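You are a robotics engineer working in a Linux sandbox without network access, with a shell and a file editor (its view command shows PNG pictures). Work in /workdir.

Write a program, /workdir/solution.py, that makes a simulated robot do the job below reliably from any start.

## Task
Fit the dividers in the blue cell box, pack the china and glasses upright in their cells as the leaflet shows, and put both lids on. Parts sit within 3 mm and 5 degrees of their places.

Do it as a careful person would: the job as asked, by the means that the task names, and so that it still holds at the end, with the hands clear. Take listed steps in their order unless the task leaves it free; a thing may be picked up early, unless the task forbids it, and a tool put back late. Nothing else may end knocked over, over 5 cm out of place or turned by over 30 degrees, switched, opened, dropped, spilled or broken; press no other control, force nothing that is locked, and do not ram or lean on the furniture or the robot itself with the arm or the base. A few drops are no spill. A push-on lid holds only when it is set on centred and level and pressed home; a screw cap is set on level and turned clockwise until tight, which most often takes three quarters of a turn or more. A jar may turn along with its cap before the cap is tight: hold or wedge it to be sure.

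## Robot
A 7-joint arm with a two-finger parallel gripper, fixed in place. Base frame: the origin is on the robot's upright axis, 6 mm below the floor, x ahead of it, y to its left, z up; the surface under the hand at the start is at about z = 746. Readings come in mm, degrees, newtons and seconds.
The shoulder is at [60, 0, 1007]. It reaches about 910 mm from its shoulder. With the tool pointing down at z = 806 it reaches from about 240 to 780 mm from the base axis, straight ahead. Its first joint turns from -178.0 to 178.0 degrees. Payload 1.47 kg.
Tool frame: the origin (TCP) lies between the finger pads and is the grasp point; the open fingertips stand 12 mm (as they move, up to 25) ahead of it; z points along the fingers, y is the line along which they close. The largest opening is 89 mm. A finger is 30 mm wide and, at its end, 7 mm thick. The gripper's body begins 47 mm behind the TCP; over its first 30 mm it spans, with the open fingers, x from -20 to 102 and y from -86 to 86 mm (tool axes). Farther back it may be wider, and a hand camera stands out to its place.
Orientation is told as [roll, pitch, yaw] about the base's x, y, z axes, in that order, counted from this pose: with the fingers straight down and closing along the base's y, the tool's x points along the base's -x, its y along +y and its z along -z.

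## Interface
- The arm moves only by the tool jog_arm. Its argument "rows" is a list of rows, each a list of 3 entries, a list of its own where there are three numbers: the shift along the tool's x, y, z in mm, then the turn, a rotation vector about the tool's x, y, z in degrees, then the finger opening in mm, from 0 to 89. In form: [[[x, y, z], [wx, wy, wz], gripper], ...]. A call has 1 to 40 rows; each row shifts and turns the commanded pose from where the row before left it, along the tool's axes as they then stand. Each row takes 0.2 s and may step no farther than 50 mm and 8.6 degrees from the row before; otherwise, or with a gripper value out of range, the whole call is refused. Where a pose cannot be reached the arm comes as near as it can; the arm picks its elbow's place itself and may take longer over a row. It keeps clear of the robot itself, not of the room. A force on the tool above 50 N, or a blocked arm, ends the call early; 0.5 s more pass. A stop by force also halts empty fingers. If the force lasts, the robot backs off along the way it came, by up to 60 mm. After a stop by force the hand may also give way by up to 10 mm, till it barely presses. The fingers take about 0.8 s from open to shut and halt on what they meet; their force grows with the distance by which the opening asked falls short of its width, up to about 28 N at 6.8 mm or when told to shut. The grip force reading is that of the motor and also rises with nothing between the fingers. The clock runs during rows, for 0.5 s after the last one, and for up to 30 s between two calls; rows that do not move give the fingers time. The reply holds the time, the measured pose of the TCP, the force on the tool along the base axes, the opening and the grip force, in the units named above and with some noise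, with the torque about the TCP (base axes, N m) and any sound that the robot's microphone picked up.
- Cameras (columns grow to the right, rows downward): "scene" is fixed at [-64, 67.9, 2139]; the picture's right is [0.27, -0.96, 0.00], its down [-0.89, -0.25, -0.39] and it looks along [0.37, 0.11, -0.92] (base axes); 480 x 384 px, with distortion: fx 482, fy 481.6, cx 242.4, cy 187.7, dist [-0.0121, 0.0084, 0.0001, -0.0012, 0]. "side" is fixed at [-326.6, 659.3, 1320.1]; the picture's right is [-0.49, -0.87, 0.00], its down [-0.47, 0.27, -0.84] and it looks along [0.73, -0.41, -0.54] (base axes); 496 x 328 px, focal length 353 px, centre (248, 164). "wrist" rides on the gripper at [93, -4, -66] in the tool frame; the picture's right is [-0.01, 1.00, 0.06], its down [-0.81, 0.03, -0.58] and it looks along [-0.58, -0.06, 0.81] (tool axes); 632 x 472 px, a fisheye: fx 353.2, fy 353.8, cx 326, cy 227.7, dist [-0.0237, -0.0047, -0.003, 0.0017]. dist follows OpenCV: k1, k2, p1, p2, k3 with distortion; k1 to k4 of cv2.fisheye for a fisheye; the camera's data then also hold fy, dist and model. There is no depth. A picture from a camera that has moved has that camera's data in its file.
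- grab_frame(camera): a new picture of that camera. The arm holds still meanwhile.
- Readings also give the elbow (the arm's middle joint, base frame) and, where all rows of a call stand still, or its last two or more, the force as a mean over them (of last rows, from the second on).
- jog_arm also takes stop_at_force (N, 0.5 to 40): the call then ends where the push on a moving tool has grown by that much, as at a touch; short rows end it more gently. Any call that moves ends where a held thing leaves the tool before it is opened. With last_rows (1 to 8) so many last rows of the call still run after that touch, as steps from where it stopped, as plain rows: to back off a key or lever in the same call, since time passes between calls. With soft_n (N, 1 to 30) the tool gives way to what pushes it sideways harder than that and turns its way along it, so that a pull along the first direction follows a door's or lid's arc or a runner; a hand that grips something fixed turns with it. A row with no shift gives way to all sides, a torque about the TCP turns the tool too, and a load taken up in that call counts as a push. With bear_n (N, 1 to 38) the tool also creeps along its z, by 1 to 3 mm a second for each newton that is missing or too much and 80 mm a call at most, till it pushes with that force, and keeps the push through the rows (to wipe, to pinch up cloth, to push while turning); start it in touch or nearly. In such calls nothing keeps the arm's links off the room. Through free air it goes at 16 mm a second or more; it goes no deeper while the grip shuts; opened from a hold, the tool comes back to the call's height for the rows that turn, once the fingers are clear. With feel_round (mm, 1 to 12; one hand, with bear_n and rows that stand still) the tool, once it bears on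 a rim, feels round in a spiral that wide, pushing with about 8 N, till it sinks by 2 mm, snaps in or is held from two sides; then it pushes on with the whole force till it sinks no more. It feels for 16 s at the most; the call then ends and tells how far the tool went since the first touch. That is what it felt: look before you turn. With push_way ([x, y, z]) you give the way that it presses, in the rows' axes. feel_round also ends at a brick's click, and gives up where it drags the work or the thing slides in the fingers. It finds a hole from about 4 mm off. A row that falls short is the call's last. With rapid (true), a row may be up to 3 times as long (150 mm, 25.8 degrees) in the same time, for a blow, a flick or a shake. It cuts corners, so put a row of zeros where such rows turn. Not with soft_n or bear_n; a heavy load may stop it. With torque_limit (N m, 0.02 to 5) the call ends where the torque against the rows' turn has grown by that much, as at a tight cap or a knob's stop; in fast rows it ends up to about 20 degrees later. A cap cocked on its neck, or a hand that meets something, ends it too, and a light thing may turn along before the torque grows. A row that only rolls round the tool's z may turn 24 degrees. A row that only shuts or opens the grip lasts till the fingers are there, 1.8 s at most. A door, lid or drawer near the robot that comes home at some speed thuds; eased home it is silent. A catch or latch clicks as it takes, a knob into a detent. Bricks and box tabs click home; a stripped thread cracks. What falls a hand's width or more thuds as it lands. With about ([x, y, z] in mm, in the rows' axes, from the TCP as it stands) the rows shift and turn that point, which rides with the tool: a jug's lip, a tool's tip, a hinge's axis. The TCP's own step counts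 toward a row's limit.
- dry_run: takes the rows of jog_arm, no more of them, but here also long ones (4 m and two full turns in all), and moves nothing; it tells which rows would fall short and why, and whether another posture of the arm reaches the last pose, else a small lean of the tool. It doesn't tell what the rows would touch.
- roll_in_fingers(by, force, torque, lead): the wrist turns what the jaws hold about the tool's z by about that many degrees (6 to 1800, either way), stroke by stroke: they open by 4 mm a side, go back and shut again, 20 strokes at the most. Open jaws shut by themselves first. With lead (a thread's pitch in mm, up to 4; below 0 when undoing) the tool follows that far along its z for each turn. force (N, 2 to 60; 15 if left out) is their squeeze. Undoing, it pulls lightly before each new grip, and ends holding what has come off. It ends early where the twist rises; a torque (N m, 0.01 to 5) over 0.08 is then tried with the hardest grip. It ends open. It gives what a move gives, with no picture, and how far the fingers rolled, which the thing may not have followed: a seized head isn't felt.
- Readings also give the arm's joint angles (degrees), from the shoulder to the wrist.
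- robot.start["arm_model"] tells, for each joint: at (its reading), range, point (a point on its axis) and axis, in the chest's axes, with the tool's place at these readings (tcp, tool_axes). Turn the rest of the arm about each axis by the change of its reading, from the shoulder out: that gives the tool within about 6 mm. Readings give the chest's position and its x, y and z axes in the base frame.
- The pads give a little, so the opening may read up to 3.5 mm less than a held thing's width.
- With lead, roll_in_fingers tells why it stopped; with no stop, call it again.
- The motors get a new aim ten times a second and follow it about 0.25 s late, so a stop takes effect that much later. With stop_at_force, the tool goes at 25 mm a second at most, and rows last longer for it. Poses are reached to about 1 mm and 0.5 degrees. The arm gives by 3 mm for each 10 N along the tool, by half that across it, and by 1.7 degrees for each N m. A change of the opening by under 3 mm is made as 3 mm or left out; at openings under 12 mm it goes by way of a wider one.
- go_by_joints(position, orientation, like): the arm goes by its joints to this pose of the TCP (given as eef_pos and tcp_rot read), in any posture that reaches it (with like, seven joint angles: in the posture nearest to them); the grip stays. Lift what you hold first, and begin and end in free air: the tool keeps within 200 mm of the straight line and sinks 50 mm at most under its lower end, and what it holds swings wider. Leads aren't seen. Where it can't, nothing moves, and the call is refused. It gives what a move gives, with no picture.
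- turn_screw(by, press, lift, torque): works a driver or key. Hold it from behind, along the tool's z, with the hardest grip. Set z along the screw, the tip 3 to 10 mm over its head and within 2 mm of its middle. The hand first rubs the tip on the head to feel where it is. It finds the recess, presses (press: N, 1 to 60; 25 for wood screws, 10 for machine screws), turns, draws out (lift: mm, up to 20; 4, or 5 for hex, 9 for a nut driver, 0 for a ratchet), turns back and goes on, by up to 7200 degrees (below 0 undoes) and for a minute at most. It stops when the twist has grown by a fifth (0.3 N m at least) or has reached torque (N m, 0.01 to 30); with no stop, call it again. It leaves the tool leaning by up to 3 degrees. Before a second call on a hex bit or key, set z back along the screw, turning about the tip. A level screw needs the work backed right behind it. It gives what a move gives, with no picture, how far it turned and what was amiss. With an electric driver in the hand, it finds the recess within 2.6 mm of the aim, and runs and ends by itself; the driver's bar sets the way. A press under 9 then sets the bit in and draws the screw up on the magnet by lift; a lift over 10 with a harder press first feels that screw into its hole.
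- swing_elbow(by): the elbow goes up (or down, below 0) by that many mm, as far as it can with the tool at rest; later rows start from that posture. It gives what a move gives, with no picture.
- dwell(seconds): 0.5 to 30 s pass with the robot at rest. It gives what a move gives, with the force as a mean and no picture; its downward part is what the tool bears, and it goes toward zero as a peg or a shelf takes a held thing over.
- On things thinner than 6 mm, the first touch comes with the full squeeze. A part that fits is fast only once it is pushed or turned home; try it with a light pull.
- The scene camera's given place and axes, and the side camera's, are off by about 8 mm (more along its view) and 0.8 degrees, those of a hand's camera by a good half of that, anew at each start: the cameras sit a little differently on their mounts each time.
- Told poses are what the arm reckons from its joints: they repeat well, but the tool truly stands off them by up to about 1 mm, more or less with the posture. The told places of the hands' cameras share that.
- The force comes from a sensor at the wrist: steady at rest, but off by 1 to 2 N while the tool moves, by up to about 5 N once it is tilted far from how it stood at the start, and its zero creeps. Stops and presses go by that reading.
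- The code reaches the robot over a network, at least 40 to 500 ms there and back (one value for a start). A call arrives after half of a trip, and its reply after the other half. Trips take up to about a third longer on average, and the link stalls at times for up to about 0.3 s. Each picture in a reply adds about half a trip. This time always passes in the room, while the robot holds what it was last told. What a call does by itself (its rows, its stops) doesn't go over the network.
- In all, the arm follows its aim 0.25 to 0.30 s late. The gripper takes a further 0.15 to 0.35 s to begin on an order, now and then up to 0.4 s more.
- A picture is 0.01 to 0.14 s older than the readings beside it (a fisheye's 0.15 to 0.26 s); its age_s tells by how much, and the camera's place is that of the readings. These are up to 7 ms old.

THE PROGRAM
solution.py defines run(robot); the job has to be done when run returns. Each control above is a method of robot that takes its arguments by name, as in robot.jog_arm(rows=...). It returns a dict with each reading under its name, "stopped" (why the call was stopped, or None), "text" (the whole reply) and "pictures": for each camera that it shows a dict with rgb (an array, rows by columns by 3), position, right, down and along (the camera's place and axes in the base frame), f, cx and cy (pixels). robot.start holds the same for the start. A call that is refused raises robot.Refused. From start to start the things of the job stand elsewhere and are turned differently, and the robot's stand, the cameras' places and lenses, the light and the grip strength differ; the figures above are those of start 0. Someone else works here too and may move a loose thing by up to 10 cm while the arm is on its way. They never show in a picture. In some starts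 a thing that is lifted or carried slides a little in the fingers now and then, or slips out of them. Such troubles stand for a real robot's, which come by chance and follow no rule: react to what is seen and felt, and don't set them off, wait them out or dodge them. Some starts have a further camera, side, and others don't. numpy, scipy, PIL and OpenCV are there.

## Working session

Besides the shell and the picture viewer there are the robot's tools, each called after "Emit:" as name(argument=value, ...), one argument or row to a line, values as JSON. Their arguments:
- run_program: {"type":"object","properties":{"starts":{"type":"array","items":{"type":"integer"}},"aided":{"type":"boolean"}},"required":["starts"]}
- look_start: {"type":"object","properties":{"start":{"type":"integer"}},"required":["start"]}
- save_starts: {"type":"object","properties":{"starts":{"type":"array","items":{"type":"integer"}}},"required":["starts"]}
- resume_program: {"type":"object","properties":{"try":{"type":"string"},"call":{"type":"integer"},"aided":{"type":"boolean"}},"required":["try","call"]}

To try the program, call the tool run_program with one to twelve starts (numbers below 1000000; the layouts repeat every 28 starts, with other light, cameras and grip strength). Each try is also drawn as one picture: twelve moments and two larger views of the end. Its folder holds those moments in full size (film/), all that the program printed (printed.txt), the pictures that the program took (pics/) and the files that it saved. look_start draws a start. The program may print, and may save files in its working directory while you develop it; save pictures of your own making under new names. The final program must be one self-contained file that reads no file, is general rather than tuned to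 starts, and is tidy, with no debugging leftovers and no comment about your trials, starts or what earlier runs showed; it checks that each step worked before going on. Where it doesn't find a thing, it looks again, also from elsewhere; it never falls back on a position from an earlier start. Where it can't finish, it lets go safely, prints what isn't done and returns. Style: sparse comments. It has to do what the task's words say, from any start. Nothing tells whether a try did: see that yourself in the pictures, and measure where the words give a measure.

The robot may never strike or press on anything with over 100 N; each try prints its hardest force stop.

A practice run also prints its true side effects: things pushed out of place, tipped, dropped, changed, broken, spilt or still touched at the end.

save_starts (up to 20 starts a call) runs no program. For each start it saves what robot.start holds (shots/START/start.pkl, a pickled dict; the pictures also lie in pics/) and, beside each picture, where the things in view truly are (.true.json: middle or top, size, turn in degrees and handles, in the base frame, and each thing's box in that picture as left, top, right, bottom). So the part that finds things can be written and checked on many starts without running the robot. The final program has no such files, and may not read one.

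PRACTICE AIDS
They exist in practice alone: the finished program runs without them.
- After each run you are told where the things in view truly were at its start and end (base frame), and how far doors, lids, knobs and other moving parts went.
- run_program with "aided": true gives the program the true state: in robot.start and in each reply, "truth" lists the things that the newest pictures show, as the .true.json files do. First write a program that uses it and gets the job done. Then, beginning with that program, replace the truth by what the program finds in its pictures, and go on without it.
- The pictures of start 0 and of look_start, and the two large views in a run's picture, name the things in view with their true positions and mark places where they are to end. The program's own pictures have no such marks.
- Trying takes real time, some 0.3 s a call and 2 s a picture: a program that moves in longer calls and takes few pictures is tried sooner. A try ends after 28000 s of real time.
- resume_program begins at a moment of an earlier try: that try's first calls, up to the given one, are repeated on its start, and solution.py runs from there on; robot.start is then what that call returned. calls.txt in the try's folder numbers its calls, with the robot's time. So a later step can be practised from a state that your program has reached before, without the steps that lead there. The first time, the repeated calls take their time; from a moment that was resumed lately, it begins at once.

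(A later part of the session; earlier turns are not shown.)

```bash
cd /workdir && cat parts/60_job.py
```

```text
# ---------------------------------------------------------------- the bench

def seat_at(column, row, yaw=0.0, z=Box.floor):
    return Pose(np.array([column * PITCH, row * PITCH, z]), yawed(yaw))


STEPS = ([(LONG, seat_at(0, row)) for row in (0.5, -0.5)]
         + [(SHORT, seat_at(column, 0, 90)) for column in (0, -1, 1)]
         + [(GLASS, seat_at(column, 1)) for column in COLUMNS]
         + [(EGG_CUP, seat_at(column, 0)) for column in COLUMNS]
         + [(shape, seat_at(column, -1)) for shape, column in zip((SALT, PEPPER, VASE, POT), COLUMNS)]
         + [(POT_LID, seat_at(COLUMNS[-1], -1, z=Box.floor + POT_LID_SEAT)), (LID, seat_at(0, 0, z=Box.shoulder))])


@dataclass(eq=False)
class Thing:
    """A packed thing has a seat, its pose in the box's frame, and the hold by which it was put there."""
    shape: object
    pose: Pose
    seat: Pose = None
    hold: Pose = None

    @property
    def packed(self):
        return self.seat is not None


class Bench:
    """What is known of the table and the things on it, and the means to look at them."""

    def __init__(self, robot):
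        self.robot, self.arm = robot, Arm(robot)
        self.level, self.scale, self.azimuth = ROUGH_TABLE, 1.0, 0.0
        self.todo, self.things = list(STEPS), []
        self.corners = self.leaflet = self.rack = self.fixtures = np.zeros((0, 3))
        self.box = self.held = self.hold = self.white = None

    def loose(self):
        return [thing for thing in self.things if thing is not self.box and not thing.packed]

    def missing(self, kind=object):
        shapes = [shape for shape, _ in self.todo]
        for thing in self.loose():
            shapes.remove(thing.shape)
        return [shape for shape in shapes if isinstance(shape, kind)]

    def middle(self, thing):
        return thing.pose(UP * thing.shape.height * self.scale / 2)

    def block(self, shape):
        half = np.array([*shape.half, 0]) * self.scale
        return [(-half, half + UP * shape.height * self.scale)]

    def cloud(self, thing):
        pose = self.arm.pose @ self.hold if thing is self.held else thing.pose
        return pose(hull_of(thing.shape) * self.scale)

    def neighbours(self, thing, point):
        clouds = [self.fixtures] + [self.cloud(other) for other in self.things if other is not thing]
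        clouds = [cloud[norm(cloud[:, :2] - point[:2]) < 240] for cloud in clouds]
        return [cloud for cloud in clouds if len(cloud)]

    def crowding(self, hand, gap, clouds):
        """Grows as the hand comes near to the table or the clouds; infinite where it would touch."""
        blocks = hand_blocks(gap)
        rooms = np.r_[lowest(hand, gap) - self.level, [distance_to(blocks, hand.local(cloud)) for cloud in clouds]]
        return np.inf if rooms.min() < 1 else np.sum(np.maximum(12 - rooms, 0) ** 4) / 150

    def raised(self, hand, load=None):
        """The hand's pose lifted till it, and its load of points, pass over everything on the table."""
        if load is None and self.held:
            load = (hand @ self.hold)(hull_of(self.held.shape) * self.scale)
        bottom = min(lowest(hand, 0), lowest(hand, 89), np.inf if load is None else load[:, 2].min())
        return hand.shifted(UP * max(0.0, self.level + LID.bar_top * self.scale + 20 - bottom))

    def passes(self, hand):
        if self.held and distance_to(self.block(self.held.shape), (hand @ self.hold).local(self.fixtures)) < 20:
            return False
        return distance_to(hand_blocks(89), hand.local(self.fixtures[norm(self.fixtures - hand.p) < 300])) > 20

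    def route(self, start, end):
        """A swing from start to end, drawn in toward the shoulder till it is clear and within reach."""
        arm = self.arm
        for radius in (900, 620, 540, 460):
            inner = [pose.shifted(heading(arm.polar(pose)[1]) * min(0, radius - arm.polar(pose)[0]))
                     for pose in (start, end)]
            path = [self.raised(pose) for pose in arm.swing(*inner)]
            if all(self.passes(pose) for pose in path) and arm.reaches(*path[::2]):
                break
        return [inner[0], *path, end]

    def straighten(self):
        """Brings the elbow up and unwinds the wrist, high over the table."""
        arm = self.arm
        azimuth = arm.polar(arm.aim)[1]
        note("straighten", arm.joints)
        for radius, twist in ((470, 180), (430, 250), (430, 110)):
            pose = Pose(at_height(arm.shoulder + radius * heading(azimuth), self.level + 330), hand_axes(azimuth + twist))
            arm.move(*arm.swing(arm.aim, pose))
            if arm.unfold(pose):
                return

    def travel(self, goal, opening=None):
        arm = self.arm
        for attempt in range(3):
            start = self.raised(arm.aim)
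            if start.p[2] > arm.aim.p[2] + 1:
                arm.move(start, step=20)
            if attempt == 2 or arm.askew and (attempt or not self.held):
                self.straighten()
            if arm.move(*self.route(arm.aim, self.raised(goal)), opening=opening) and arm.move(self.raised(goal)):
                return
            note("WARN travel", arm.stopped)
        raise Trouble("the arm does not get to its place")

    def look_from(self, pose):
        self.travel(pose, None if self.held else 89)
        return self.arm.look()

    def look_at(self, target, offset):
        return self.look_from(self.arm.vantage(target + offset, target))

    def unhidden(self, view, thing):
        """The view without the held thing and the china that may stand in front of this thing."""
        limit = min(apart(view.pose.p, thing.pose.p) - 5, 300) if isinstance(thing.shape, Turned) else 300
        return view.without(self.cloud(other) for other in self.things if other is not thing and (
            other is self.held or isinstance(other.shape, Turned) and apart(view.pose.p, other.pose.p) < limit))

    def refit(self, thing, views):
        """The thing as the views show it, allowing for a small shift along the table."""
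        give = [1.5 if isinstance(thing.shape, Divider) else 4, 4, 0.3, 0, 0, 2]
        views, frame = [self.unhidden(view, thing) for view in views], Pose(self.middle(thing), yawed(thing.pose.yaw))
        fits = []
        for spread, shift in itertools.product((1, 3, 5, 7, 9) if thing.shape is LID else (1,), AROUND):
            start = thing.pose.shifted(frame.R @ shift * spread)
            fits.append(fit(views, thing.shape, start, self.scale, give, (6, 4, 3, 2, 2), about=frame))
            if fits[-1].quality > (0.85 if thing.shape is LID else 0.7):
                break
        return best_of(fits)

    def survey(self):
        arm = self.arm
        first, last = table_span(View(self.robot.start["pictures"]["scene"]), arm.shoulder)
        self.azimuth = (first + last) / 2
        arm.move(Pose(at_height(arm.pose.p, self.level + 350), arm.pose.R))
        views = []
        for radius, twist in ((570, 270), (520, 90), (620, 250)):
            poses = [arm.eye_on(at_height(arm.shoulder + radius * heading(azimuth), ROUGH_TABLE), twist, 21, 430)
                     for azimuth in np.linspace(last - 12, first + 12, 7)]
            if not views:
                arm.unfold(poses[0])
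            views += [self.look_from(pose) for pose in poses if arm.reaches(pose)]
            if self.calibrate(self.spot_box(self.whole_plan(4), views), views):
                break
        else:
            raise Trouble("the box was not found")
        self.find_lid(self.whole_plan(4), views)
        self.map_table(views)
        self.adopt(self.china(standing_pieces, self.whole_plan(2), views))
        self.read_label()
        self.find_rack(views)
        note("missing", [shape.name for shape in self.missing()])
        self.search(self.box.pose.p, lambda: not self.missing())

    def whole_plan(self, cell):
        centre = at_height(self.arm.shoulder + 650 * heading(self.azimuth), self.level)
        return Plan(centre, (480, 850), cell, self.azimuth)

    def spot_box(self, plan, views):
        picture, seen = mosaic(plan, views)
        warm = warmth(picture)
        return best_of(fit(nearest(views, pose.p, 3), Box(), pose, scale, [20, 20, 15, 0, 0, 5], WIDE, 0.03)
                       for pose in rectangles(plan, views, (110, 83), 48, seen & (warm > np.percentile(warm[seen], 10)))
                       for scale in (0.95, 1.0, 1.05, 1.1))

    def calibrate(self, rough, views):
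        """Views all round the box give its pose and size, the table's height and the camera's true seat."""
        arm = self.arm
        poses = [arm.eye_on(rough.pose(UP * 40), *way) for way in
                 ((295, -10, 290), (250, 35, 290), (180, 0, 330), (180, 20, 250), (110, 35, 290), (65, -10, 290))]
        close = [self.look_from(pose) for pose in poses if arm.reaches(pose)]
        found = best_of(fit(close + nearest(views, rough.pose.p, 3), Box(), rough.pose, rough.scale,
                            [10, 10, 10, 0, 0, 3], (18, 14, 10, 7, 5, 3, 2, 2, 2), 0.05, mount)
                        for mount in np.random.default_rng(0).normal(size=(16, 6)) * [3, 3, 4, 0.3, 0.3, 0.3])
        note("box", found.pose.p, found.pose.yaw, found.scale, found.mount, rough.quality, found.quality)
        if found.quality > 0.68:
            self.box = Thing(Box(), found.pose)
            self.things.append(self.box)
            self.scale, self.level, arm.mount = found.scale, found.pose.p[2], found.mount
            arm.centre_camera(close)
        views += close
        for view in views:
            view.remount(arm.mount)
            view.mask_gripper()
        self.white = tint_at(close, found.pose(block_points((-95, -70, 4), (95, 70, 4), 10)))
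        return self.box is not None

    def find_lid(self, plan, views):
        if self.missing(Lid):
            fits = [fit(nearest(views, pose.p, 3), LID, self.facing_robot(pose), self.scale, [20, 20, 0, 0, 0, 5], WIDE)
                    for pose in rectangles(plan, views, LID.half, LID.height * self.scale, self.open_table(plan))]
            self.adopt((found.quality ** 2, LID, found.pose) for found in fits)

    def facing_robot(self, pose):
        return pose if pose.local(self.arm.shoulder)[1] < 0 else pose.turned(180)

    def map_table(self, views):
        shoulder, known = self.arm.shoulder, [self.cloud(thing) for thing in self.things]
        self.corners, self.leaflet = table_and_leaflet(self.whole_plan(4), views, known, shoulder)
        sides = sorted(zip(self.corners, np.roll(self.corners, 1, 0)), key=lambda side: apart(sum(side) / 2, shoulder))
        walls = [line(a, b, UP, step=25).points + 40 * unit((a + b) / 2 - self.corners.mean(0)) + UP * z
                 for a, b in sides[1:] for z in range(50, 400, 40)]
        self.fixtures = np.concatenate([self.leaflet] + walls)

    def on_table(self, point):
        return cv2.pointPolygonTest(self.corners[:, :2].astype(np.float32), point[:2].tolist(), False) > 0

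    def open_table(self, plan):
        allowed = (plan.inside(self.corners, -15) | (len(self.corners) == 0)) & ~plan.inside(self.leaflet, -5)
        for thing in self.things:
            if thing is not self.held and not thing.packed:
                allowed &= ~plan.inside(self.cloud(thing), -5)
        return allowed

    def china(self, finder, plan, views):
        return finder(plan, views, self.missing(Turned), self.scale, self.white, self.open_table(plan))

    def adopt(self, guesses):
        """Takes the best guesses at the missing things for true, but no two in one place."""
        for score, shape, pose in sorted(guesses, key=lambda guess: -guess[0]):
            thing = Thing(shape, pose)
            if score > 0.5 and shape in self.missing() and all(
                    distance_to(self.block(other.shape), other.pose.local(self.middle(thing))) > 9
                    for other in self.loose()):
                self.things.append(thing)
                note("found", shape.name, pose.p, pose.yaw, pose.tilt, score)

    def read_label(self):
        """Turns the box's frame so that the labelled side is its front."""
        box = self.box
        box.pose = self.facing_robot(box.pose)
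        wall = block_points((-100, -Box.half[1], 7), (100, -Box.half[1], 19), 3)
        for sideways in (0, 0, 90, 90, -90, -90):
            view = self.look_at(box.pose([0, -60, 20]), box.pose.R @ [sideways, -180, 270])
            view = view.without(self.cloud(thing) for thing in self.things if thing is not box)
            points = box.pose(wall * self.scale)
            light, seen = sample(view.rgb, view.project(points))[:, 0], view.sees(points)
            middle, ends = light[seen & (abs(wall[:, 0]) < 45)], light[seen & (abs(wall[:, 0]) > 55)]
            note("label", len(middle), len(ends), np.median(middle), np.median(ends))
            if min(len(middle), len(ends)) > 20 and np.median(middle) > 1.5 * np.median(ends) + 5:
                return
            box.pose = box.pose.turned(180)
        raise Trouble("the box's label was not found")

    def find_rack(self, views):
        plan = self.whole_plan(2)
        stripes = ndimage.gaussian_filter(edges_at(plan, views, 45 * self.scale) * self.open_table(plan), 20)
        for at in peaks(np.abs(stripes), 25, 3):
            self.examine(plan.points[at], plan.frame.yaw + np.degrees(np.angle(stripes[at])) / 2)
            racked = [thing.pose for thing in self.things
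                      if isinstance(thing.shape, Divider) and thing.pose.p[2] > self.level + RACK_FLOOR / 2]
            if racked:
                self.rack = np.concatenate([pose(block_points((-75, -40, 0), (75, 40, 0), 40)) for pose in racked])
                return

    def examine(self, centre, across):
        """Looks closely at a part of the table and brings what is known of it up to date."""
        centre = at_height(centre, self.level)
        views = [self.look_at(centre + UP * 30, UP * 260 + heading(across) * offset) for offset in (-130, 0, 130)]
        for thing in self.loose():
            if apart(thing.pose.p, centre) < 200:
                found = self.refit(thing, views)
                if found.quality < 0.35 and found.seen > 0.5:
                    note("WARN forgot", thing.shape.name, found.quality)
                    self.things.remove(thing)
        self.find_lid(Plan(centre, 300, 4), views)
        if self.missing(Turned):
            plan = Plan(centre, 220, 2)
            self.adopt([*self.china(standing_pieces, plan, views), *self.china(lying_pieces, plan, views)])
        if self.missing(Divider):
            plan = Plan(centre, 240, 1)
            self.adopt(standing_dividers(plan, views, self.scale, self.open_table(plan)))

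    def search(self, place, done, across=0.0):
        """Examines the place from all sides, then the whole table, till done() holds."""
        spots = [self.arm.shoulder + radius * heading(self.azimuth + angle)
                 for radius in (470, 680) for angle in range(-60, 61, 20)]
        spots = sorted((spot for spot in spots if self.on_table(spot)), key=lambda spot: apart(spot, place))
        for centre, angle in [(place, 0), (place, 90), (place, 45)] + [(spot, 90) for spot in spots]:
            if not done():
                self.examine(centre, across + angle)
```

```bash
cd /workdir && cat parts/70_pack.py; cat dbg_tail.py dbg_run.py mk.sh build.sh
```

```text
# ---------------------------------------------------------------- packing

PRESS = 16.0
DITHER = ((0, 0, 0), (0, 0, 0), (0, 0.6, 0), (0, -0.6, 0), (2, 0, 0), (-2, 0, 0), (0, 0, 0.4), (0, 0, -0.4))


class Packer(Bench):
    """hold is the held thing's pose in the tool frame; a seat is a pose in the box's frame."""

    def choose_grip(self, thing, seat, bend=BENT):
        arm, shape = self.arm, thing.shape
        clouds, best = self.neighbours(thing, thing.pose.p), Grip(np.inf, None, 0)
        for grip in sorted(shape.grips(thing.pose, self.scale, bearing(thing.pose.p - arm.shoulder)),
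                           key=lambda grip: grip.cost):
            if grip.cost < best.cost:
                grip.cost += self.crowding(grip.hand, grip.opening, clouds)
            if (grip.cost < best.cost and arm.reaches(self.raised(grip.hand, self.cloud(thing)), grip.hand, bend=bend)
                    and (not grip.square or self.choose_seat(thing, grip.hand.inverse() @ thing.pose, seat))):
                best = grip
        return best if best.hand or bend == STRETCHED else self.choose_grip(thing, seat, STRETCHED)

    def easiest(self, thing, hold, goals):
        """Of these poses for a thing held in that way, the one that suits the arm best, or None."""
        clouds, options = self.neighbours(thing, goals[0].p), []
        for goal in goals:
            hand = goal @ hold.inverse()
            cost = self.crowding(hand, self.release_gap(thing), clouds) + abs(self.arm.polar(hand)[3] - 180) / 30
            options.append((cost, goal, hand))
        for cost, goal, hand in sorted(options, key=lambda option: option[0]):
            if cost < np.inf and self.arm.reaches(hand, self.raised(hand, goal(hull_of(thing.shape) * self.scale))):
                return goal
        return None

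    def choose_seat(self, thing, hold, seat):
        goal = self.easiest(thing, hold, [self.box.pose @ seat.turned(angle) for angle in thing.shape.turns])
        return goal and self.box.pose.inverse() @ goal

    def release_gap(self, thing):
        return max(self.arm.gap + 7 if thing is self.held else thing.shape.width * self.scale + 5.5, 14)

    def sight(self, thing, view):
        found = self.refit(thing, [view])
        note("sight", thing.shape.name, found.pose.p, found.pose.p - thing.pose.p, found.pose.yaw - thing.pose.yaw, found.quality, found.seen)
        if found.quality < 0.4:
            raise Gone
        thing.pose = found.pose

    def grasp(self, thing, hold, width):
        """Lowers the open hand round the thing and closes it."""
        arm, hand, opening = self.arm, thing.pose @ hold.inverse(), self.arm.opening
        if not arm.move(backed(hand), hand, step=5, stop_at_force=5):
            raise Gone
        if not thing.packed:
            self.sight(thing, arm.look())
        arm.settle(thing.pose @ hold.inverse(), [UP * 20], step=5, stop_at_force=5)
        arm.close()
        if abs(arm.gap + 1.6 - width) > 4.5:
            arm.open(max(opening, arm.gap + 7))
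            raise Gone

    def pick(self, thing, grip):
        arm, hold = self.arm, grip.hand.inverse() @ thing.pose
        note("grip", thing.shape.name, grip.cost, arm.polar(grip.hand))
        self.sight(thing, self.look_from(grip.hand))
        arm.move(self.raised(backed(thing.pose @ hold.inverse())), opening=grip.opening, rest=4)
        self.grasp(thing, hold, grip.width)
        if isinstance(thing.shape, Divider):
            thing.pose = thing.pose.turned(wrap(hand_yaw(arm.pose) - thing.pose.yaw, 180))
        else:
            thing.pose = self.refit(thing, [arm.look()]).pose
        self.held, self.hold = thing, arm.pose.inverse() @ thing.pose
        if isinstance(thing.shape, Divider):
            self.hold.p[1] = 0
        note("closed", arm.gap, grip.width, self.hold.p, hold.p, arm.force)
        arm.move(self.raised(arm.aim), step=5, stop_at_force=25)
        self.check_hold(arm.look())

    def check_hold(self, view):
        """Measures how the held thing sits in the fingers. China counts as having slid only where that is plain."""
        arm, shape = self.arm, self.held.shape
        if isinstance(shape, Divider):
            return
        pose, pads = arm.pose @ self.hold, arm.pose.nudged([0, 0, tip_reach(arm.gap) - 8, 0, 0, 0])

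        def measured(start, play):
            return fit([view], shape, start, self.scale, play, (10, 7, 4, 3, 2, 2), about=pads)

        found, chance = measured(pose, shape.play), np.random.default_rng(0)
        for spread in np.linspace(1, 2.5, 50):
            if found.quality < 0.93:
                slide = chance.normal(size=6) * (chance.random(6) < 0.6) * shape.play * spread
                other = measured(found.pose.nudged_about(pads, slide), shape.play)
                if norm(other.pose.local(pads.p) - pose.local(pads.p)) < 10:
                    found = best_of([found, other])
        moved = norm(found.pose(hull_of(shape)) - pose(hull_of(shape))).max()
        note("hold", shape.name, (found.pose.p - pose.p) @ arm.pose.R, turn_of(found.pose.R @ pose.R.T) @ arm.pose.R, measured(pose, [1, 1, 0, 0, 0, 0]).quality, found.quality, arm.gap)
        if shape is LID or moved > 2.8 and found.quality > measured(pose, [1, 1, 0, 0, 0, 0]).quality + 0.15:
            if moved > 2.2: note("SLID", shape.name, (found.pose.p - pose.p) @ arm.pose.R, turn_of(found.pose.R @ pose.R.T) @ arm.pose.R, found.quality)
            self.hold = arm.pose.inverse() @ found.pose

    def check_box(self, view):
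        found = self.refit(self.box, [view])
        note("box", self.box.pose.local(found.pose.p), found.pose.yaw - self.box.pose.yaw, found.quality, found.seen)
        if found.seen > 0.25 and found.quality > 0.6:
            self.shift_box(found.pose)
        return found.seen <= 0.25 or found.quality > 0.45

    def shift_box(self, pose):
        change = pose @ self.box.pose.inverse()
        for thing in self.things:
            if thing.packed:
                thing.pose = change @ thing.pose
        self.box.pose = pose

    def find_box_again(self):
        box = self.box
        note("WARN box lost")
        for across in (0, 90):
            views = [self.unhidden(self.look_at(box.pose(UP * 40), UP * 300 + heading(across) * offset), box)
                     for offset in (-100, 0, 100)]
            poses = rectangles(Plan(box.pose.p, 300, 4), views, (110, 83), 48, True)
            found = best_of(fit(views, box.shape, pose.turned(0 if abs(wrap(pose.yaw - box.pose.yaw)) < 90 else 180),
                                self.scale, [20, 20, 0, 0, 0, 5], WIDE) for pose in [box.pose] + poses)
            if found.quality > 0.55:
                return self.shift_box(found.pose)
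        raise Trouble("the box was lost from sight")

    def footprint(self):
        """The middle of the held thing's underside and, unless it is round, its corners, in the tool frame."""
        (low, high), = self.block(self.held.shape)
        return self.hold([np.zeros(3)] if isinstance(self.held.shape, Turned) else [low, at_height(high, 0)])

    def lower(self, goal, force, step=3.0):
        """Lowers the held thing onto the goal till it bears; gives how far over the goal it stopped."""
        arm, target = self.arm, goal @ self.hold.inverse()
        arm.move(Pose(at_height(arm.aim.p, target.p[2] - 5 - force / 3), arm.aim.R), step=step, stop_at_force=force)
        note("lowered", force, arm.pose.p - target.p, arm.force, bool(arm.stopped))
        return arm.pose.p[2] - target.p[2]

    def insert(self, seat):
        arm, shape = self.arm, self.held.shape
        lift = UP * (max(Box.height * self.scale - seat.p[2], 8) + 9)
        self.approach(seat)
        for x, y, yaw in DITHER:
            arm.move((self.box.pose @ seat @ self.hold.inverse()).shifted(lift), step=5, rest=1, stop_at_force=6)
            view = arm.look()
            self.check_hold(view)
            if not self.check_box(view):
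                self.approach(seat)
                continue
            goal = self.box.pose @ seat.nudged([x, y, 0, 0, 0, yaw])
            target = goal @ self.hold.inverse()
            arm.settle(target.shifted(lift), self.footprint(), step=5, stop_at_force=6)
            if isinstance(shape, Turned):
                arm.settle(target.shifted(UP * 3), self.footprint(), step=4, stop_at_force=3)
            high = self.lower(goal, 3, 1) if isinstance(shape, Turned) else self.lower(goal, 6, 2)
            if high < 12 and (shape is POT_LID or not isinstance(shape, Turned)):
                high = self.lower(goal, 8 if shape is POT_LID else PRESS, 1)
            if abs(high) < (4 if shape in (POT_LID, LID) else 10):
                return True
            note("WARN high", shape.name, high)
            arm.move(Pose(at_height(arm.aim.p, max(target.p[2] + lift[2], arm.aim.p[2] + 5)), arm.aim.R), step=4)
        return False

    def approach(self, seat):
        """Carries the held thing to high over its seat, and makes sure of the box."""
        for _ in range(3):
            view = self.look_from(self.box.pose @ seat @ self.hold.inverse())
            self.check_hold(view)
            if self.check_box(view):
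                return self.travel(self.box.pose @ seat @ self.hold.inverse())
            self.find_box_again()
        raise Trouble("the box was lost from sight")

    def let_go(self):
        arm, thing = self.arm, self.held
        thing.pose = arm.pose @ self.hold
        arm.open(self.release_gap(thing))
        self.held = None
        arm.move(backed(arm.aim), step=6)
        arm.move(self.raised(arm.aim), step=20)

    def free_spots(self, thing):
        plan = self.whole_plan(5)
        free = self.open_table(plan) & plan.inside(self.corners) & ~plan.inside(self.rack)
        room = cv2.distanceTransform(free.astype(np.uint8), cv2.DIST_L2, 5) * plan.cell
        room -= np.hypot(*thing.shape.half) * self.scale
        radius = norm((plan.points - self.arm.shoulder)[..., :2])
        score = np.minimum(room, 60) - np.maximum(abs(radius - 570) - 70, 0) - norm(plan.points - thing.pose.p) / 50
        return [plan.points[at] for at in peaks((score + 150) * (room > 8), 9, 8)]

    def set_down(self):
        """Stands the held piece in the open; failing that, lays it with its foot pointing away from the robot."""
        thing, spots = self.held, self.free_spots(self.held)
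        choices = [[Pose(spot, yawed(angle)) for angle in range(0, 360, 15)] for spot in spots]
        if thing.pose.tilt > 45:
            lay = Pose(at_height(self.middle(thing), self.level), yawed(bearing(thing.pose.R[:, 2]))).inverse() @ thing.pose
            choices += [[Pose(spot, yawed(bearing(self.arm.shoulder - spot) + angle)) @ lay for angle in (-50, 0, 50)]
                        for spot in spots]
        goal = next(filter(None, (self.easiest(thing, self.hold, goals) for goals in choices)), None)
        if goal is None:
            raise Trouble(f"there is no room to set the {thing.shape.name} down")
        self.put(goal)

    def put(self, goal):
        thing = self.held
        self.check_hold(self.look_from(goal @ self.hold.inverse()))
        for x, y, yaw in DITHER:
            target = goal.nudged([x, y, 0, 0, 0, yaw]) @ self.hold.inverse()
            self.travel(target)
            self.arm.move(target.shifted(UP * 9), step=5, stop_at_force=5)
            if self.lower(goal, 3, 1) < 10 or not isinstance(thing.shape, Divider):
                break
        self.let_go()
        thing.pose = goal

    def inspect(self, thing):
        """Looks at a packed thing; gives how far it is off its place."""
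        shape, goal = thing.shape, self.box.pose @ thing.seat
        top = goal(UP * shape.height * self.scale)
        if isinstance(shape, Turned):
            views, give = [self.look_at(top, UP * 175)], [4, 4, 4, 0, 0, 0]
        elif isinstance(shape, Divider):
            views, give = [self.look_at(top, goal.R @ [0, y, 240]) for y in (-90, 90)], [1, 1, 3, 0, 2, 0.5]
        else:
            views, give = [self.look_at(top, goal.R @ [x, -150, 260]) for x in (-150, 150)], [3, 3, 3, 2, 2, 2]
        self.check_box(views[-1].without([self.cloud(thing)] * (shape is LID)))
        goal = self.box.pose @ thing.seat
        outline = Crown(shape) if isinstance(shape, Turned) else shape
        found = best_of(fit(views, outline, goal.shifted(shift), self.scale, give, (8, 6, 4, 3, 2, 2))
                        for shift in AROUND + [(0, 0, 6)])
        note("placed", shape.name, self.box.pose.R.T @ (found.pose.p - goal.p), (found.pose.p - goal.p) @ (goal @ thing.hold.inverse()).R, turn_of(goal.R.T @ found.pose.R), found.quality)
        if found.quality < 0.35:
            raise Gone
        if isinstance(shape, Turned):
            thing.pose = Pose(at_height(found.pose.p, goal.p[2]), goal.R)
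            return apart(thing.pose.p, goal.p)
        thing.pose = found.pose
        return (self.cloud(thing) - goal(hull_of(shape) * self.scale))[:, 2].max()

    def correct(self, thing):
        """Takes a packed thing again where it is, and eases it to its place."""
        arm, hold = self.arm, thing.hold
        goal = self.box.pose @ (self.choose_seat(thing, hold, thing.seat) or thing.seat)
        note("WARN correct", thing.shape.name, goal.local(thing.pose.p))
        thing.pose = Pose(thing.pose.p, goal.R)
        self.travel(thing.pose @ hold.inverse(), self.release_gap(thing))
        self.grasp(thing, hold, thing.shape.width * self.scale)
        self.held, self.hold = thing, hold
        if isinstance(thing.shape, Turned):
            arm.settle((goal @ hold.inverse()).shifted(UP * 2), self.footprint(), step=2, stop_at_force=8)
        self.lower(goal, 3 if isinstance(thing.shape, Turned) else PRESS, 1)
        self.let_go()

    def true_up(self, thing, limits=(1.8, 2.0, 2.2)):
        for limit in limits:
            if self.inspect(thing) < limit:
                return
            try:
                self.correct(thing)
            except Gone:
                note("WARN correct failed")
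                self.held = None
        if self.inspect(thing) > 3:
            print(f"The {thing.shape.name} may be more than 3 mm off its place.")

    def place(self, thing, seat):
        if not self.insert(seat):
            note("WARN put back", thing.shape.name)
            self.put(thing.pose)
            raise Gone
        self.let_go()
        thing.seat, thing.hold, self.box.shape = seat, self.hold, Box(open_grooves=False)
        self.true_up(thing)

    def pack(self, shape, seat):
        for _ in range(10):
            self.search(self.box.pose.p, lambda: any(thing.shape is shape for thing in self.loose()))
            options = [(self.choose_grip(thing, seat), thing) for thing in self.loose() if thing.shape is shape]
            if not options:
                raise Trouble(f"no {shape.name} was found")
            grip, thing = min(options, key=lambda option: option[0].cost)
            if grip.hand is None:
                raise Trouble(f"the {shape.name} cannot be gripped where it is")
            try:
                self.pick(thing, grip)
                turned_seat = grip.square and self.choose_seat(thing, self.hold, seat)
                if turned_seat:
                    return self.place(thing, turned_seat)
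                note("REGRASP", shape.name)
                self.set_down()
            except Gone:
                note("GONE", shape.name, self.arm.pose.p)
                self.look_for(thing)
        raise Trouble(f"the {shape.name} could not be put in its place")

    def look_for(self, thing):
        place = self.cloud(thing).mean(0)
        self.things.remove(thing)
        self.held, lacking = None, self.missing().count(thing.shape)
        self.search(place, lambda: self.missing().count(thing.shape) < lacking, thing.pose.yaw + 90)

    def review(self):
        """Makes sure that the china still stands as it was packed."""
        for thing in self.things:
            if thing.packed and isinstance(thing.shape, Turned):
                self.true_up(thing, (2.1, 2.2))

    def work(self):
        self.survey()
        while self.todo:
            shape, seat = self.todo[0]
            if shape is POT_LID:
                self.review()
            self.pack(shape, Pose(seat.p * self.scale, seat.R))
            self.todo.pop(0)

    def withdraw(self):
        arm = self.arm
        if self.held:
            self.put(self.held.pose)
        azimuth = arm.polar(arm.aim)[1]
        self.travel(Pose(at_height(arm.shoulder + 420 * heading(azimuth), self.level + 320), hand_axes(azimuth + 180)))


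def run(robot):
    packer = Packer(robot)
    for stage in (packer.work, packer.withdraw):
        try:
            stage()
        except (Trouble, Gone, robot.Refused) as trouble:
            print(f"Stopped: {trouble}")
    if packer.todo:
        print("Not packed:", ", ".join(shape.name for shape, _ in packer.todo))

import pickle
def note(*a):
    def f(x):
        if isinstance(x,(float,np.floating)): return f'{x:.2f}'
        if isinstance(x,np.ndarray): return '['+' '.join(f'{v:.1f}' for v in x.ravel())+']'
        return str(x)
    with open('log.txt','a') as o: o.write(f'#{_n[0]} '+' '.join(map(f,a))+'\n')
_n=[0]
def _look(self):
    r=self.robot.grab_frame(camera='wrist'); p=dict(r['pictures']['wrist']); _n[0]+=1; p['truth']=r.get('truth'); _truth(_bench[0],r)
    p.update(eef=self.reply['eef_pos'],rot=self.reply['tcp_rot'],gap=self.gap,q=self.joints,mount=self.mount)
    b=_bench[0]
    p['state']=dict(scale=b.scale,level=b.level,white=b.white,things=[(t.shape.name,t.pose.p,t.pose.R,t.packed,t is b.held) for t in b.things],grip=b.hold and (b.hold.p,b.hold.R),rack=b.rack,fixtures=b.fixtures,todo=len(b.todo),corners=b.corners,leaflet=b.leaflet)
    pickle.dump(p,open(f'k{_n[0]:03d}.pkl','wb'))
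    return View(p,self.mount,self.pose,self.gap)
Arm.look=_look
_bench=[None]; _init=Bench.__init__
def _binit(self,robot): _bench[0]=self; _init(self,robot)
Bench.__init__=_binit
_rd=Arm._read
def _read(self,reply):
    _rd(self,reply); self.reply=reply
    if reply is not self.robot.start: _n[0]+=1
    with open('moves.txt','a') as o: o.write(f"#{_n[0]} t={reply['t']} {reply['eef_pos']} {reply['tcp_rot']} F={self.force.round(1).tolist()} T={reply['wrist_torque']} gap={self.gap} gf={reply['grip_force']} q={self.joints.round().tolist()} {reply['stopped'] or ''} {[l for l in reply['text'].splitlines() if 'sound' in l or 'heard' in l or 'short' in l] or ''}\n")
Arm._read=_read

def _truth(b,reply):
    for t in reply.get('truth') or []:
        m=np.array(t.get('centre',[0,0,0]),float)
        if apart(m,b.arm.pose.p)<12 or apart(m,(b.arm.pose@b.arm.camera).p)<12:
            note('truth',t.get('name'),m,b.arm.pose.local(m),b.box and b.box.pose.local(m),t.get('tilt'))
_op=Arm.open
def _open(self,o):
    if 'truth' in self.robot.start: note('before'); self.look()
    _op(self,o)
    if 'truth' in self.robot.start: note('opened'); self.look()
Arm.open=_open
_run=run
def run(robot):
    pickle.dump(robot.start, open('start.pkl', 'wb'))
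    _run(robot)
    for l in open('log.txt'):
        if any(w in l for w in ('GONE','SLI','NOT F','TROUBLE','REGRASP','WARN')): print(l.rstrip()[:150])
#!/bin/bash
cd /workdir; ./build.sh; cat lib.py dbg_tail.py dbg_run.py > solution.py; python3 -c "import solution"
#!/bin/bash
cd /workdir; cat parts/*.py > ${1:-lib.py}
```

```bash
cd /workdir && sed -n '/^#28[0-9]/,/^#64[0-9]/p' runs/022_start105/log.txt | cut -c1-170
```

```text
#284 box [-0.1 -0.2 0.1] -0.02 0.90 0.80
#284 placed glass [-0.2 0.0 0.9] [-0.1 -0.2 -0.9] [0.0 0.0 0.0] 0.98
#284 grip glass 0.00 [471.3 52.6 831.6 180.0 0.0 0.0 0.0]
#287 sight glass [348.9 373.1 746.0] [3.1 -1.6 -0.0] 0.02 0.01 1.00
#287 GONE glass [345.6 374.4 885.5]
#293 straighten [28.6 -3.4 38.4 124.6 -20.8 57.7 95.5]
#298 found glass [334.0 455.1 746.0] 0.00 0.00 0.70
#298 grip glass 0.00 [531.1 58.9 831.6 180.0 0.0 0.0 -0.0]
#301 sight glass [334.0 455.0 746.0] [0.0 -0.1 0.1] 0.00 0.78 1.00
#304 sight glass [334.1 455.2 746.5] [0.1 0.2 0.4] 0.01 0.76 0.97
#309 closed 39.20 40.02 [0.8 -0.0 85.6] [0.0 0.0 85.6] [-0.8 1.3 -0.4]
#311 hold glass [-0.1 0.3 -0.5] [-0.2 -0.4 0.0] 0.79 0.92 39.20
#314 hold glass [-0.3 0.3 0.3] [-0.3 -0.3 -0.0] 0.70 0.74 38.00
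#314 box [-0.9 0.9 -0.1] 0.10 0.86 0.57
#318 hold glass [-0.3 0.3 0.1] [-0.1 -0.4 -0.0] 0.80 0.86 38.00
#318 box [0.3 -0.3 0.2] -0.02 0.90 0.62
#323 lowered 3 [0.1 -0.5 0.3] [-0.6 1.5 -0.4] True
#329 box [-0.2 -0.4 -0.2] -0.03 0.89 0.72
#329 placed glass [1.0 -0.5 0.7] [0.3 1.1 -0.8] [0.0 0.0 0.0] 0.98
#329 grip glass 0.38 [532.5 75.9 831.6 165.0 0.0 0.0 0.0]
#332 sight glass [190.2 516.0 746.0] [0.5 -0.7 0.0] 0.00 0.80 1.00
#335 sight glass [190.7 516.2 746.5] [0.5 0.2 0.5] 0.01 0.73 0.96
#338 closed 39.20 40.02 [-0.2 0.6 86.8] [0.0 0.0 85.6] [-1.0 1.1 0.9]
#340 hold glass [0.4 0.3 -0.9] [-0.3 -0.3 -0.0] 0.70 0.83 39.20
#343 hold glass [-0.1 0.2 -0.1] [-0.1 -0.4 0.0] 0.68 0.70 39.20
#343 box [0.5 0.8 0.0] -0.02 0.76 0.53
#347 hold glass [0.4 0.6 -0.5] [-0.5 -0.3 -0.0] 0.73 0.79 39.20
#347 box [0.1 -0.3 0.1] 0.08 0.82 0.45
#350 lowered 3 [0.4 0.3 -0.0] [-0.8 1.1 -0.2] True
#356 box [-0.1 -0.1 -0.0] -0.11 0.91 0.51
#356 placed glass [1.3 0.6 0.5] [1.4 0.3 -0.5] [0.0 0.0 0.0] 0.98
#356 grip egg cup 0.00 [688.5 64.2 820.6 180.0 0.0 0.0 -0.0]
#359 sight egg cup [360.0 618.9 746.1] [0.3 -1.0 0.2] 0.00 0.83 1.00
#362 sight egg cup [360.4 618.6 746.5] [0.4 -0.4 0.4] 0.01 0.82 0.99
#365 closed 43.60 44.63 [0.6 0.2 74.4] [0.0 0.0 74.7] [-0.9 1.2 -0.4]
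#367 GONE egg cup [360.4 618.7 878.5]
#377 found egg cup [382.2 609.5 768.3] 148.80 91.32 0.78
#377 grip egg cup 0.00 [494.2 81.4 820.6 180.0 0.0 0.0 -0.0]
#380 sight egg cup [133.8 488.4 746.1] [0.3 -0.5 0.2] 0.00 0.81 1.00
#383 sight egg cup [134.4 489.1 746.4] [0.5 0.7 0.2] 0.01 0.83 0.99
#388 closed 42.40 44.63 [-0.9 -0.1 75.1] [0.0 0.0 74.7] [-0.6 1.2 -0.2]
#390 GONE egg cup [134.2 489.7 876.9]
#391 straighten [51.1 11.9 31.7 118.3 -8.1 51.9 6.1]
#402 found egg cup [115.2 500.6 767.9] 150.37 89.55 0.78
#402 grip egg cup 0.00 [334.1 30.9 820.6 180.0 0.0 0.0 0.0]
#405 sight egg cup [346.8 172.5 746.1] [0.2 0.9 0.2] 0.00 0.80 1.00
#408 sight egg cup [346.8 172.3 746.5] [-0.0 -0.2 0.4] 0.01 0.82 0.99
#411 closed 44.00 44.63 [0.0 -0.6 75.2] [0.0 0.0 74.7] [-0.9 1.1 -0.2]
#413 hold egg cup [0.4 0.2 -0.6] [-0.2 0.2 0.0] 0.78 0.89 44.00
#416 hold egg cup [0.6 0.4 -0.9] [-0.1 0.3 -0.0] 0.78 0.89 44.00
#416 box [-0.3 0.0 -0.1] 0.03 0.85 0.73
#420 hold egg cup [0.9 0.2 -0.8] [-0.2 0.3 -0.0] 0.77 0.82 44.00
#420 box [0.5 0.1 0.1] 0.10 0.85 0.59
#425 lowered 3 [0.6 -0.2 -0.4] [-0.9 1.2 0.0] True
#431 box [0.6 0.2 0.4] -0.07 0.91 0.71
#431 placed egg cup [0.5 -0.3 0.3] [-0.3 0.5 -0.3] [0.0 0.0 0.0] 0.98
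#431 grip egg cup 0.00 [626.0 79.0 820.6 180.0 0.0 0.0 -0.0]
#434 sight egg cup [179.4 614.3 746.1] [0.2 -0.4 0.1] 0.00 0.79 1.00
#437 sight egg cup [179.7 614.2 746.4] [0.3 -0.1 0.3] 0.01 0.83 0.98
#440 closed 44.00 44.63 [-0.4 0.3 75.3] [0.0 0.0 74.7] [-0.7 1.2 -0.3]
#442 hold egg cup [0.7 -0.3 -0.2] [0.2 0.1 0.0] 0.89 0.91 44.00
#445 hold egg cup [1.1 -0.5 -0.3] [0.4 0.4 -0.0] 0.83 0.85 44.00
#445 box [-1.2 0.2 -0.3] 0.06 0.86 0.47
#449 hold egg cup [0.7 -0.4 -0.1] [0.3 0.1 0.0] 0.89 0.83 44.00
#449 box [0.1 -0.3 -0.2] -0.04 0.92 0.41
#454 lowered 3 [0.6 -0.1 0.0] [-0.6 1.5 -0.1] True
#460 box [0.8 -0.9 -0.2] -0.10 0.92 0.62
#460 placed egg cup [0.2 0.9 -0.1] [0.7 -0.6 0.2] [0.0 0.0 0.0] 0.97
#460 grip egg cup 65.09 [529.8 89.2 777.0 59.5 -0.0 32.0 0.0]
#463 sight egg cup [114.7 500.0 767.9] [-0.4 -0.6 0.0] -0.63 0.80 1.00
#466 sight egg cup [115.0 500.1 768.3] [0.3 0.1 0.3] -0.48 0.64 0.94
#469 closed 44.00 44.63 [43.3 -0.1 38.5] [43.2 0.0 37.8] [-0.7 1.4 -0.4]
#471 hold egg cup [-0.4 -0.4 -0.0] [1.1 0.4 -0.0] 0.67 0.72 44.00
#471 REGRASP egg cup
#474 hold egg cup [-0.3 -0.3 -0.4] [0.8 -0.0 -0.0] 0.64 0.70 44.00
#478 lowered 3 [0.2 1.7 0.1] [-0.4 1.3 0.1] True
#481 grip egg cup 15.78 [486.7 85.9 776.5 127.7 -0.0 48.0 -0.0]
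#484 sight egg cup [143.9 519.5 768.4] [0.1 1.4 0.0] 0.74 0.86 1.00
#487 sight egg cup [143.7 519.8 768.4] [-0.2 0.4 -0.1] 0.08 0.69 1.00
#490 closed 44.00 44.63 [33.3 0.3 49.5] [33.2 0.0 49.0] [-0.4 1.4 -0.1]
#492 hold egg cup [-0.1 0.3 0.1] [-0.6 0.0 -0.0] 0.83 0.82 44.00
#492 REGRASP egg cup
#495 hold egg cup [-0.3 -0.4 -0.2] [0.6 -0.8 0.0] 0.80 0.76 44.00
#499 lowered 3 [-0.1 0.6 1.4] [-0.5 1.1 -0.4] True
#502 grip egg cup 0.00 [525.6 80.6 820.6 180.0 0.0 0.0 -0.0]
#505 sight egg cup [146.0 516.5 746.1] [0.3 -2.2 0.1] 0.00 0.80 1.00
#508 sight egg cup [146.3 516.5 746.5] [0.2 -0.1 0.4] 0.01 0.79 0.99
#511 closed 41.20 44.63 [-0.0 0.0 74.2] [0.0 0.0 74.7] [-0.6 1.4 -0.2]
#513 GONE egg cup [146.7 516.4 868.3]
#523 found egg cup [168.6 513.7 767.6] 157.73 90.41 0.74
#523 grip egg cup 59.90 [519.4 71.7 775.5 267.7 -0.0 40.0 0.0]
#526 sight egg cup [169.6 514.1 767.7] [1.0 0.4 0.1] 0.11 0.77 1.00
#529 sight egg cup [169.8 513.6 768.0] [0.2 -0.5 0.4] -0.35 0.58 0.92
#532 closed 40.40 44.63 [39.1 0.5 44.0] [39.1 0.0 43.1] [-0.7 1.2 -0.3]
#534 hold egg cup [0.9 -0.4 -0.6] [0.8 1.5 0.0] 0.71 0.74 40.40
#534 REGRASP egg cup
#537 hold egg cup [1.0 -0.3 -1.0] [0.7 1.4 0.0] 0.63 0.78 40.40
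#541 lowered 3 [-0.4 -0.3 0.7] [-0.6 1.1 0.0] True
#544 grip egg cup 0.00 [525.0 77.9 820.6 180.0 0.0 0.0 -0.0]
#547 sight egg cup [169.4 512.5 746.0] [-0.8 -1.0 0.1] 0.00 0.82 1.00
#550 sight egg cup [169.6 512.7 746.4] [0.2 0.1 0.3] 0.01 0.83 0.99
#553 closed 40.80 44.63 [0.9 -0.3 74.3] [0.0 0.0 74.7] [-0.6 1.1 -0.5]
#555 hold egg cup [0.3 -0.1 -0.4] [0.1 0.1 0.0] 0.91 0.95 40.80
#558 hold egg cup [0.6 -0.1 -0.7] [0.1 0.2 -0.0] 0.83 0.92 40.80
#558 box [-0.8 0.4 0.1] 0.22 0.88 0.49
#562 hold egg cup [0.2 -0.1 -0.7] [0.0 0.1 -0.0] 0.79 0.84 40.80
#562 box [0.2 0.0 0.1] -0.03 0.89 0.44
#566 lowered 3 [-0.1 -0.3 -0.3] [-0.3 1.2 -0.4] True
#572 box [0.5 0.4 0.1] -0.15 0.92 0.63
#572 placed egg cup [-0.1 -0.6 0.4] [-0.3 -0.5 -0.4] [0.0 0.0 0.0] 0.94
#572 grip egg cup 141.24 [689.5 56.9 776.1 272.7 -0.0 16.0 0.0]
#575 sight egg cup [382.8 609.4 768.3] [0.6 -0.2 0.1] -0.21 0.84 1.00
#578 sight egg cup [382.9 609.4 768.7] [0.1 0.1 0.4] -0.15 0.64 0.96
#581 closed 40.80 44.57 [58.1 -0.1 24.5] [58.4 -0.0 24.9] [-0.3 1.0 -0.3]
#583 hold egg cup [0.2 -0.1 -1.2] [0.6 0.2 0.0] 0.63 0.62 40.80
#583 REGRASP egg cup
#586 hold egg cup [0.2 -0.2 -0.6] [1.2 0.2 0.0] 0.68 0.60 40.80
#590 lowered 3 [-0.7 0.6 -0.2] [-0.1 1.4 0.0] True
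#593 grip egg cup 36.68 [614.3 68.0 774.9 180.0 -0.0 48.0 -0.0]
#596 sight egg cup [312.2 623.8 768.9] [-0.1 -0.3 0.0] -0.09 0.84 1.00
#599 sight egg cup [312.0 624.0 768.7] [-0.2 0.2 -0.2] 0.30 0.68 0.99
#603 closed 40.40 44.63 [34.1 -0.1 48.5] [34.7 0.0 47.6] [-0.0 1.1 -0.1]
#605 hold egg cup [-0.3 -0.4 0.6] [-0.1 -0.1 -0.1] 0.68 0.87 40.40
#605 REGRASP egg cup
#608 hold egg cup [-7.0 -0.5 -1.5] [1.6 -4.5 0.1] 0.23 0.72 40.40
#608 SLID egg cup [-7.0 -0.5 -1.5] [1.6 -4.5 0.1] 0.72
#612 lowered 3 [1.3 -0.6 1.3] [-0.2 1.1 0.0] True
#615 grip egg cup 0.00 [639.5 68.0 820.6 180.0 0.0 0.0 0.0]
#615 straighten [99.5 51.6 -32.0 65.3 -13.1 77.7 -71.1]
#620 sight egg cup [301.2 593.0 746.1] [1.5 -0.0 0.1] 0.00 0.83 1.00
#623 sight egg cup [301.2 592.7 746.3] [-0.1 -0.3 0.3] 0.01 0.84 0.99
#626 closed 42.40 44.63 [-0.3 -0.0 74.2] [0.0 0.0 74.7] [-0.3 1.0 -0.3]
#628 hold egg cup [0.3 -0.2 -0.4] [0.2 0.1 -0.0] 0.91 0.95 42.40
#631 hold egg cup [1.0 -0.1 -0.4] [0.1 1.2 -0.0] 0.64 0.90 40.80
#631 box [-0.2 0.2 -0.0] 0.04 0.85 0.57
#635 hold egg cup [1.2 -0.2 -0.2] [0.2 1.0 0.0] 0.67 0.88 40.80
#635 box [0.1 0.2 -0.1] -0.01 0.90 0.52
#638 lowered 3 [0.7 0.3 0.3] [-0.4 0.9 0.3] True
#641 straighten [53.1 20.1 -37.3 109.7 14.8 54.6 13.7]
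```

```bash
cd /workdir && ls runs/022_start105 | grep -v '^k' ; cat runs/022_start106/printed.txt; cat mv.sh sh2.py
```

```text
calls.txt
film
film.png
log.txt
moves.txt
pics
printed.txt
solution.py
start.pkl
#356 GONE egg cup [251.8 391.9 819.0]
#433 GONE egg cup [431.6 629.8 855.8]
#454 REGRASP egg cup
#477 REGRASP egg cup
#!/bin/bash
# mv.sh run a b : merged log
r=$(ls -d /workdir/runs/*$1 | tail -1)
cat $r/moves.txt $r/log.txt | awk -v a=$2 -v b=$3 '{n=substr($1,2)+0; if(n>=a&&n<=b) print n" "$0}' | sort -s -n -k1,1 | cut -d' ' -f2- | sed 's/the force on the tool changed by as much as was asked.*/TOUCH/; s/; the commanded.*//; s/\.0,/,/g; s/, /,/g; s/stopped in //' | cut -c1-${4:-200}
from dv import *
# sh2.py cols scale run:n,n,nr ...
ims=[];k=float(sys.argv[2])
for a in sys.argv[3:]:
    r,ns=a.split(':'); run=sorted(glob.glob('runs/*'+r))[-1]
    for n in ns.split(','):
        im=up(bgr(kview(run,n[:-1])),k) if n[-1]=='r' else overlay(kview(run,n),k)
        cv2.putText(im,run[5:],(5,14),0,.5,(0,255,255),1); ims.append(im)
mont(ims,int(sys.argv[1]),'v/m1.png')
```

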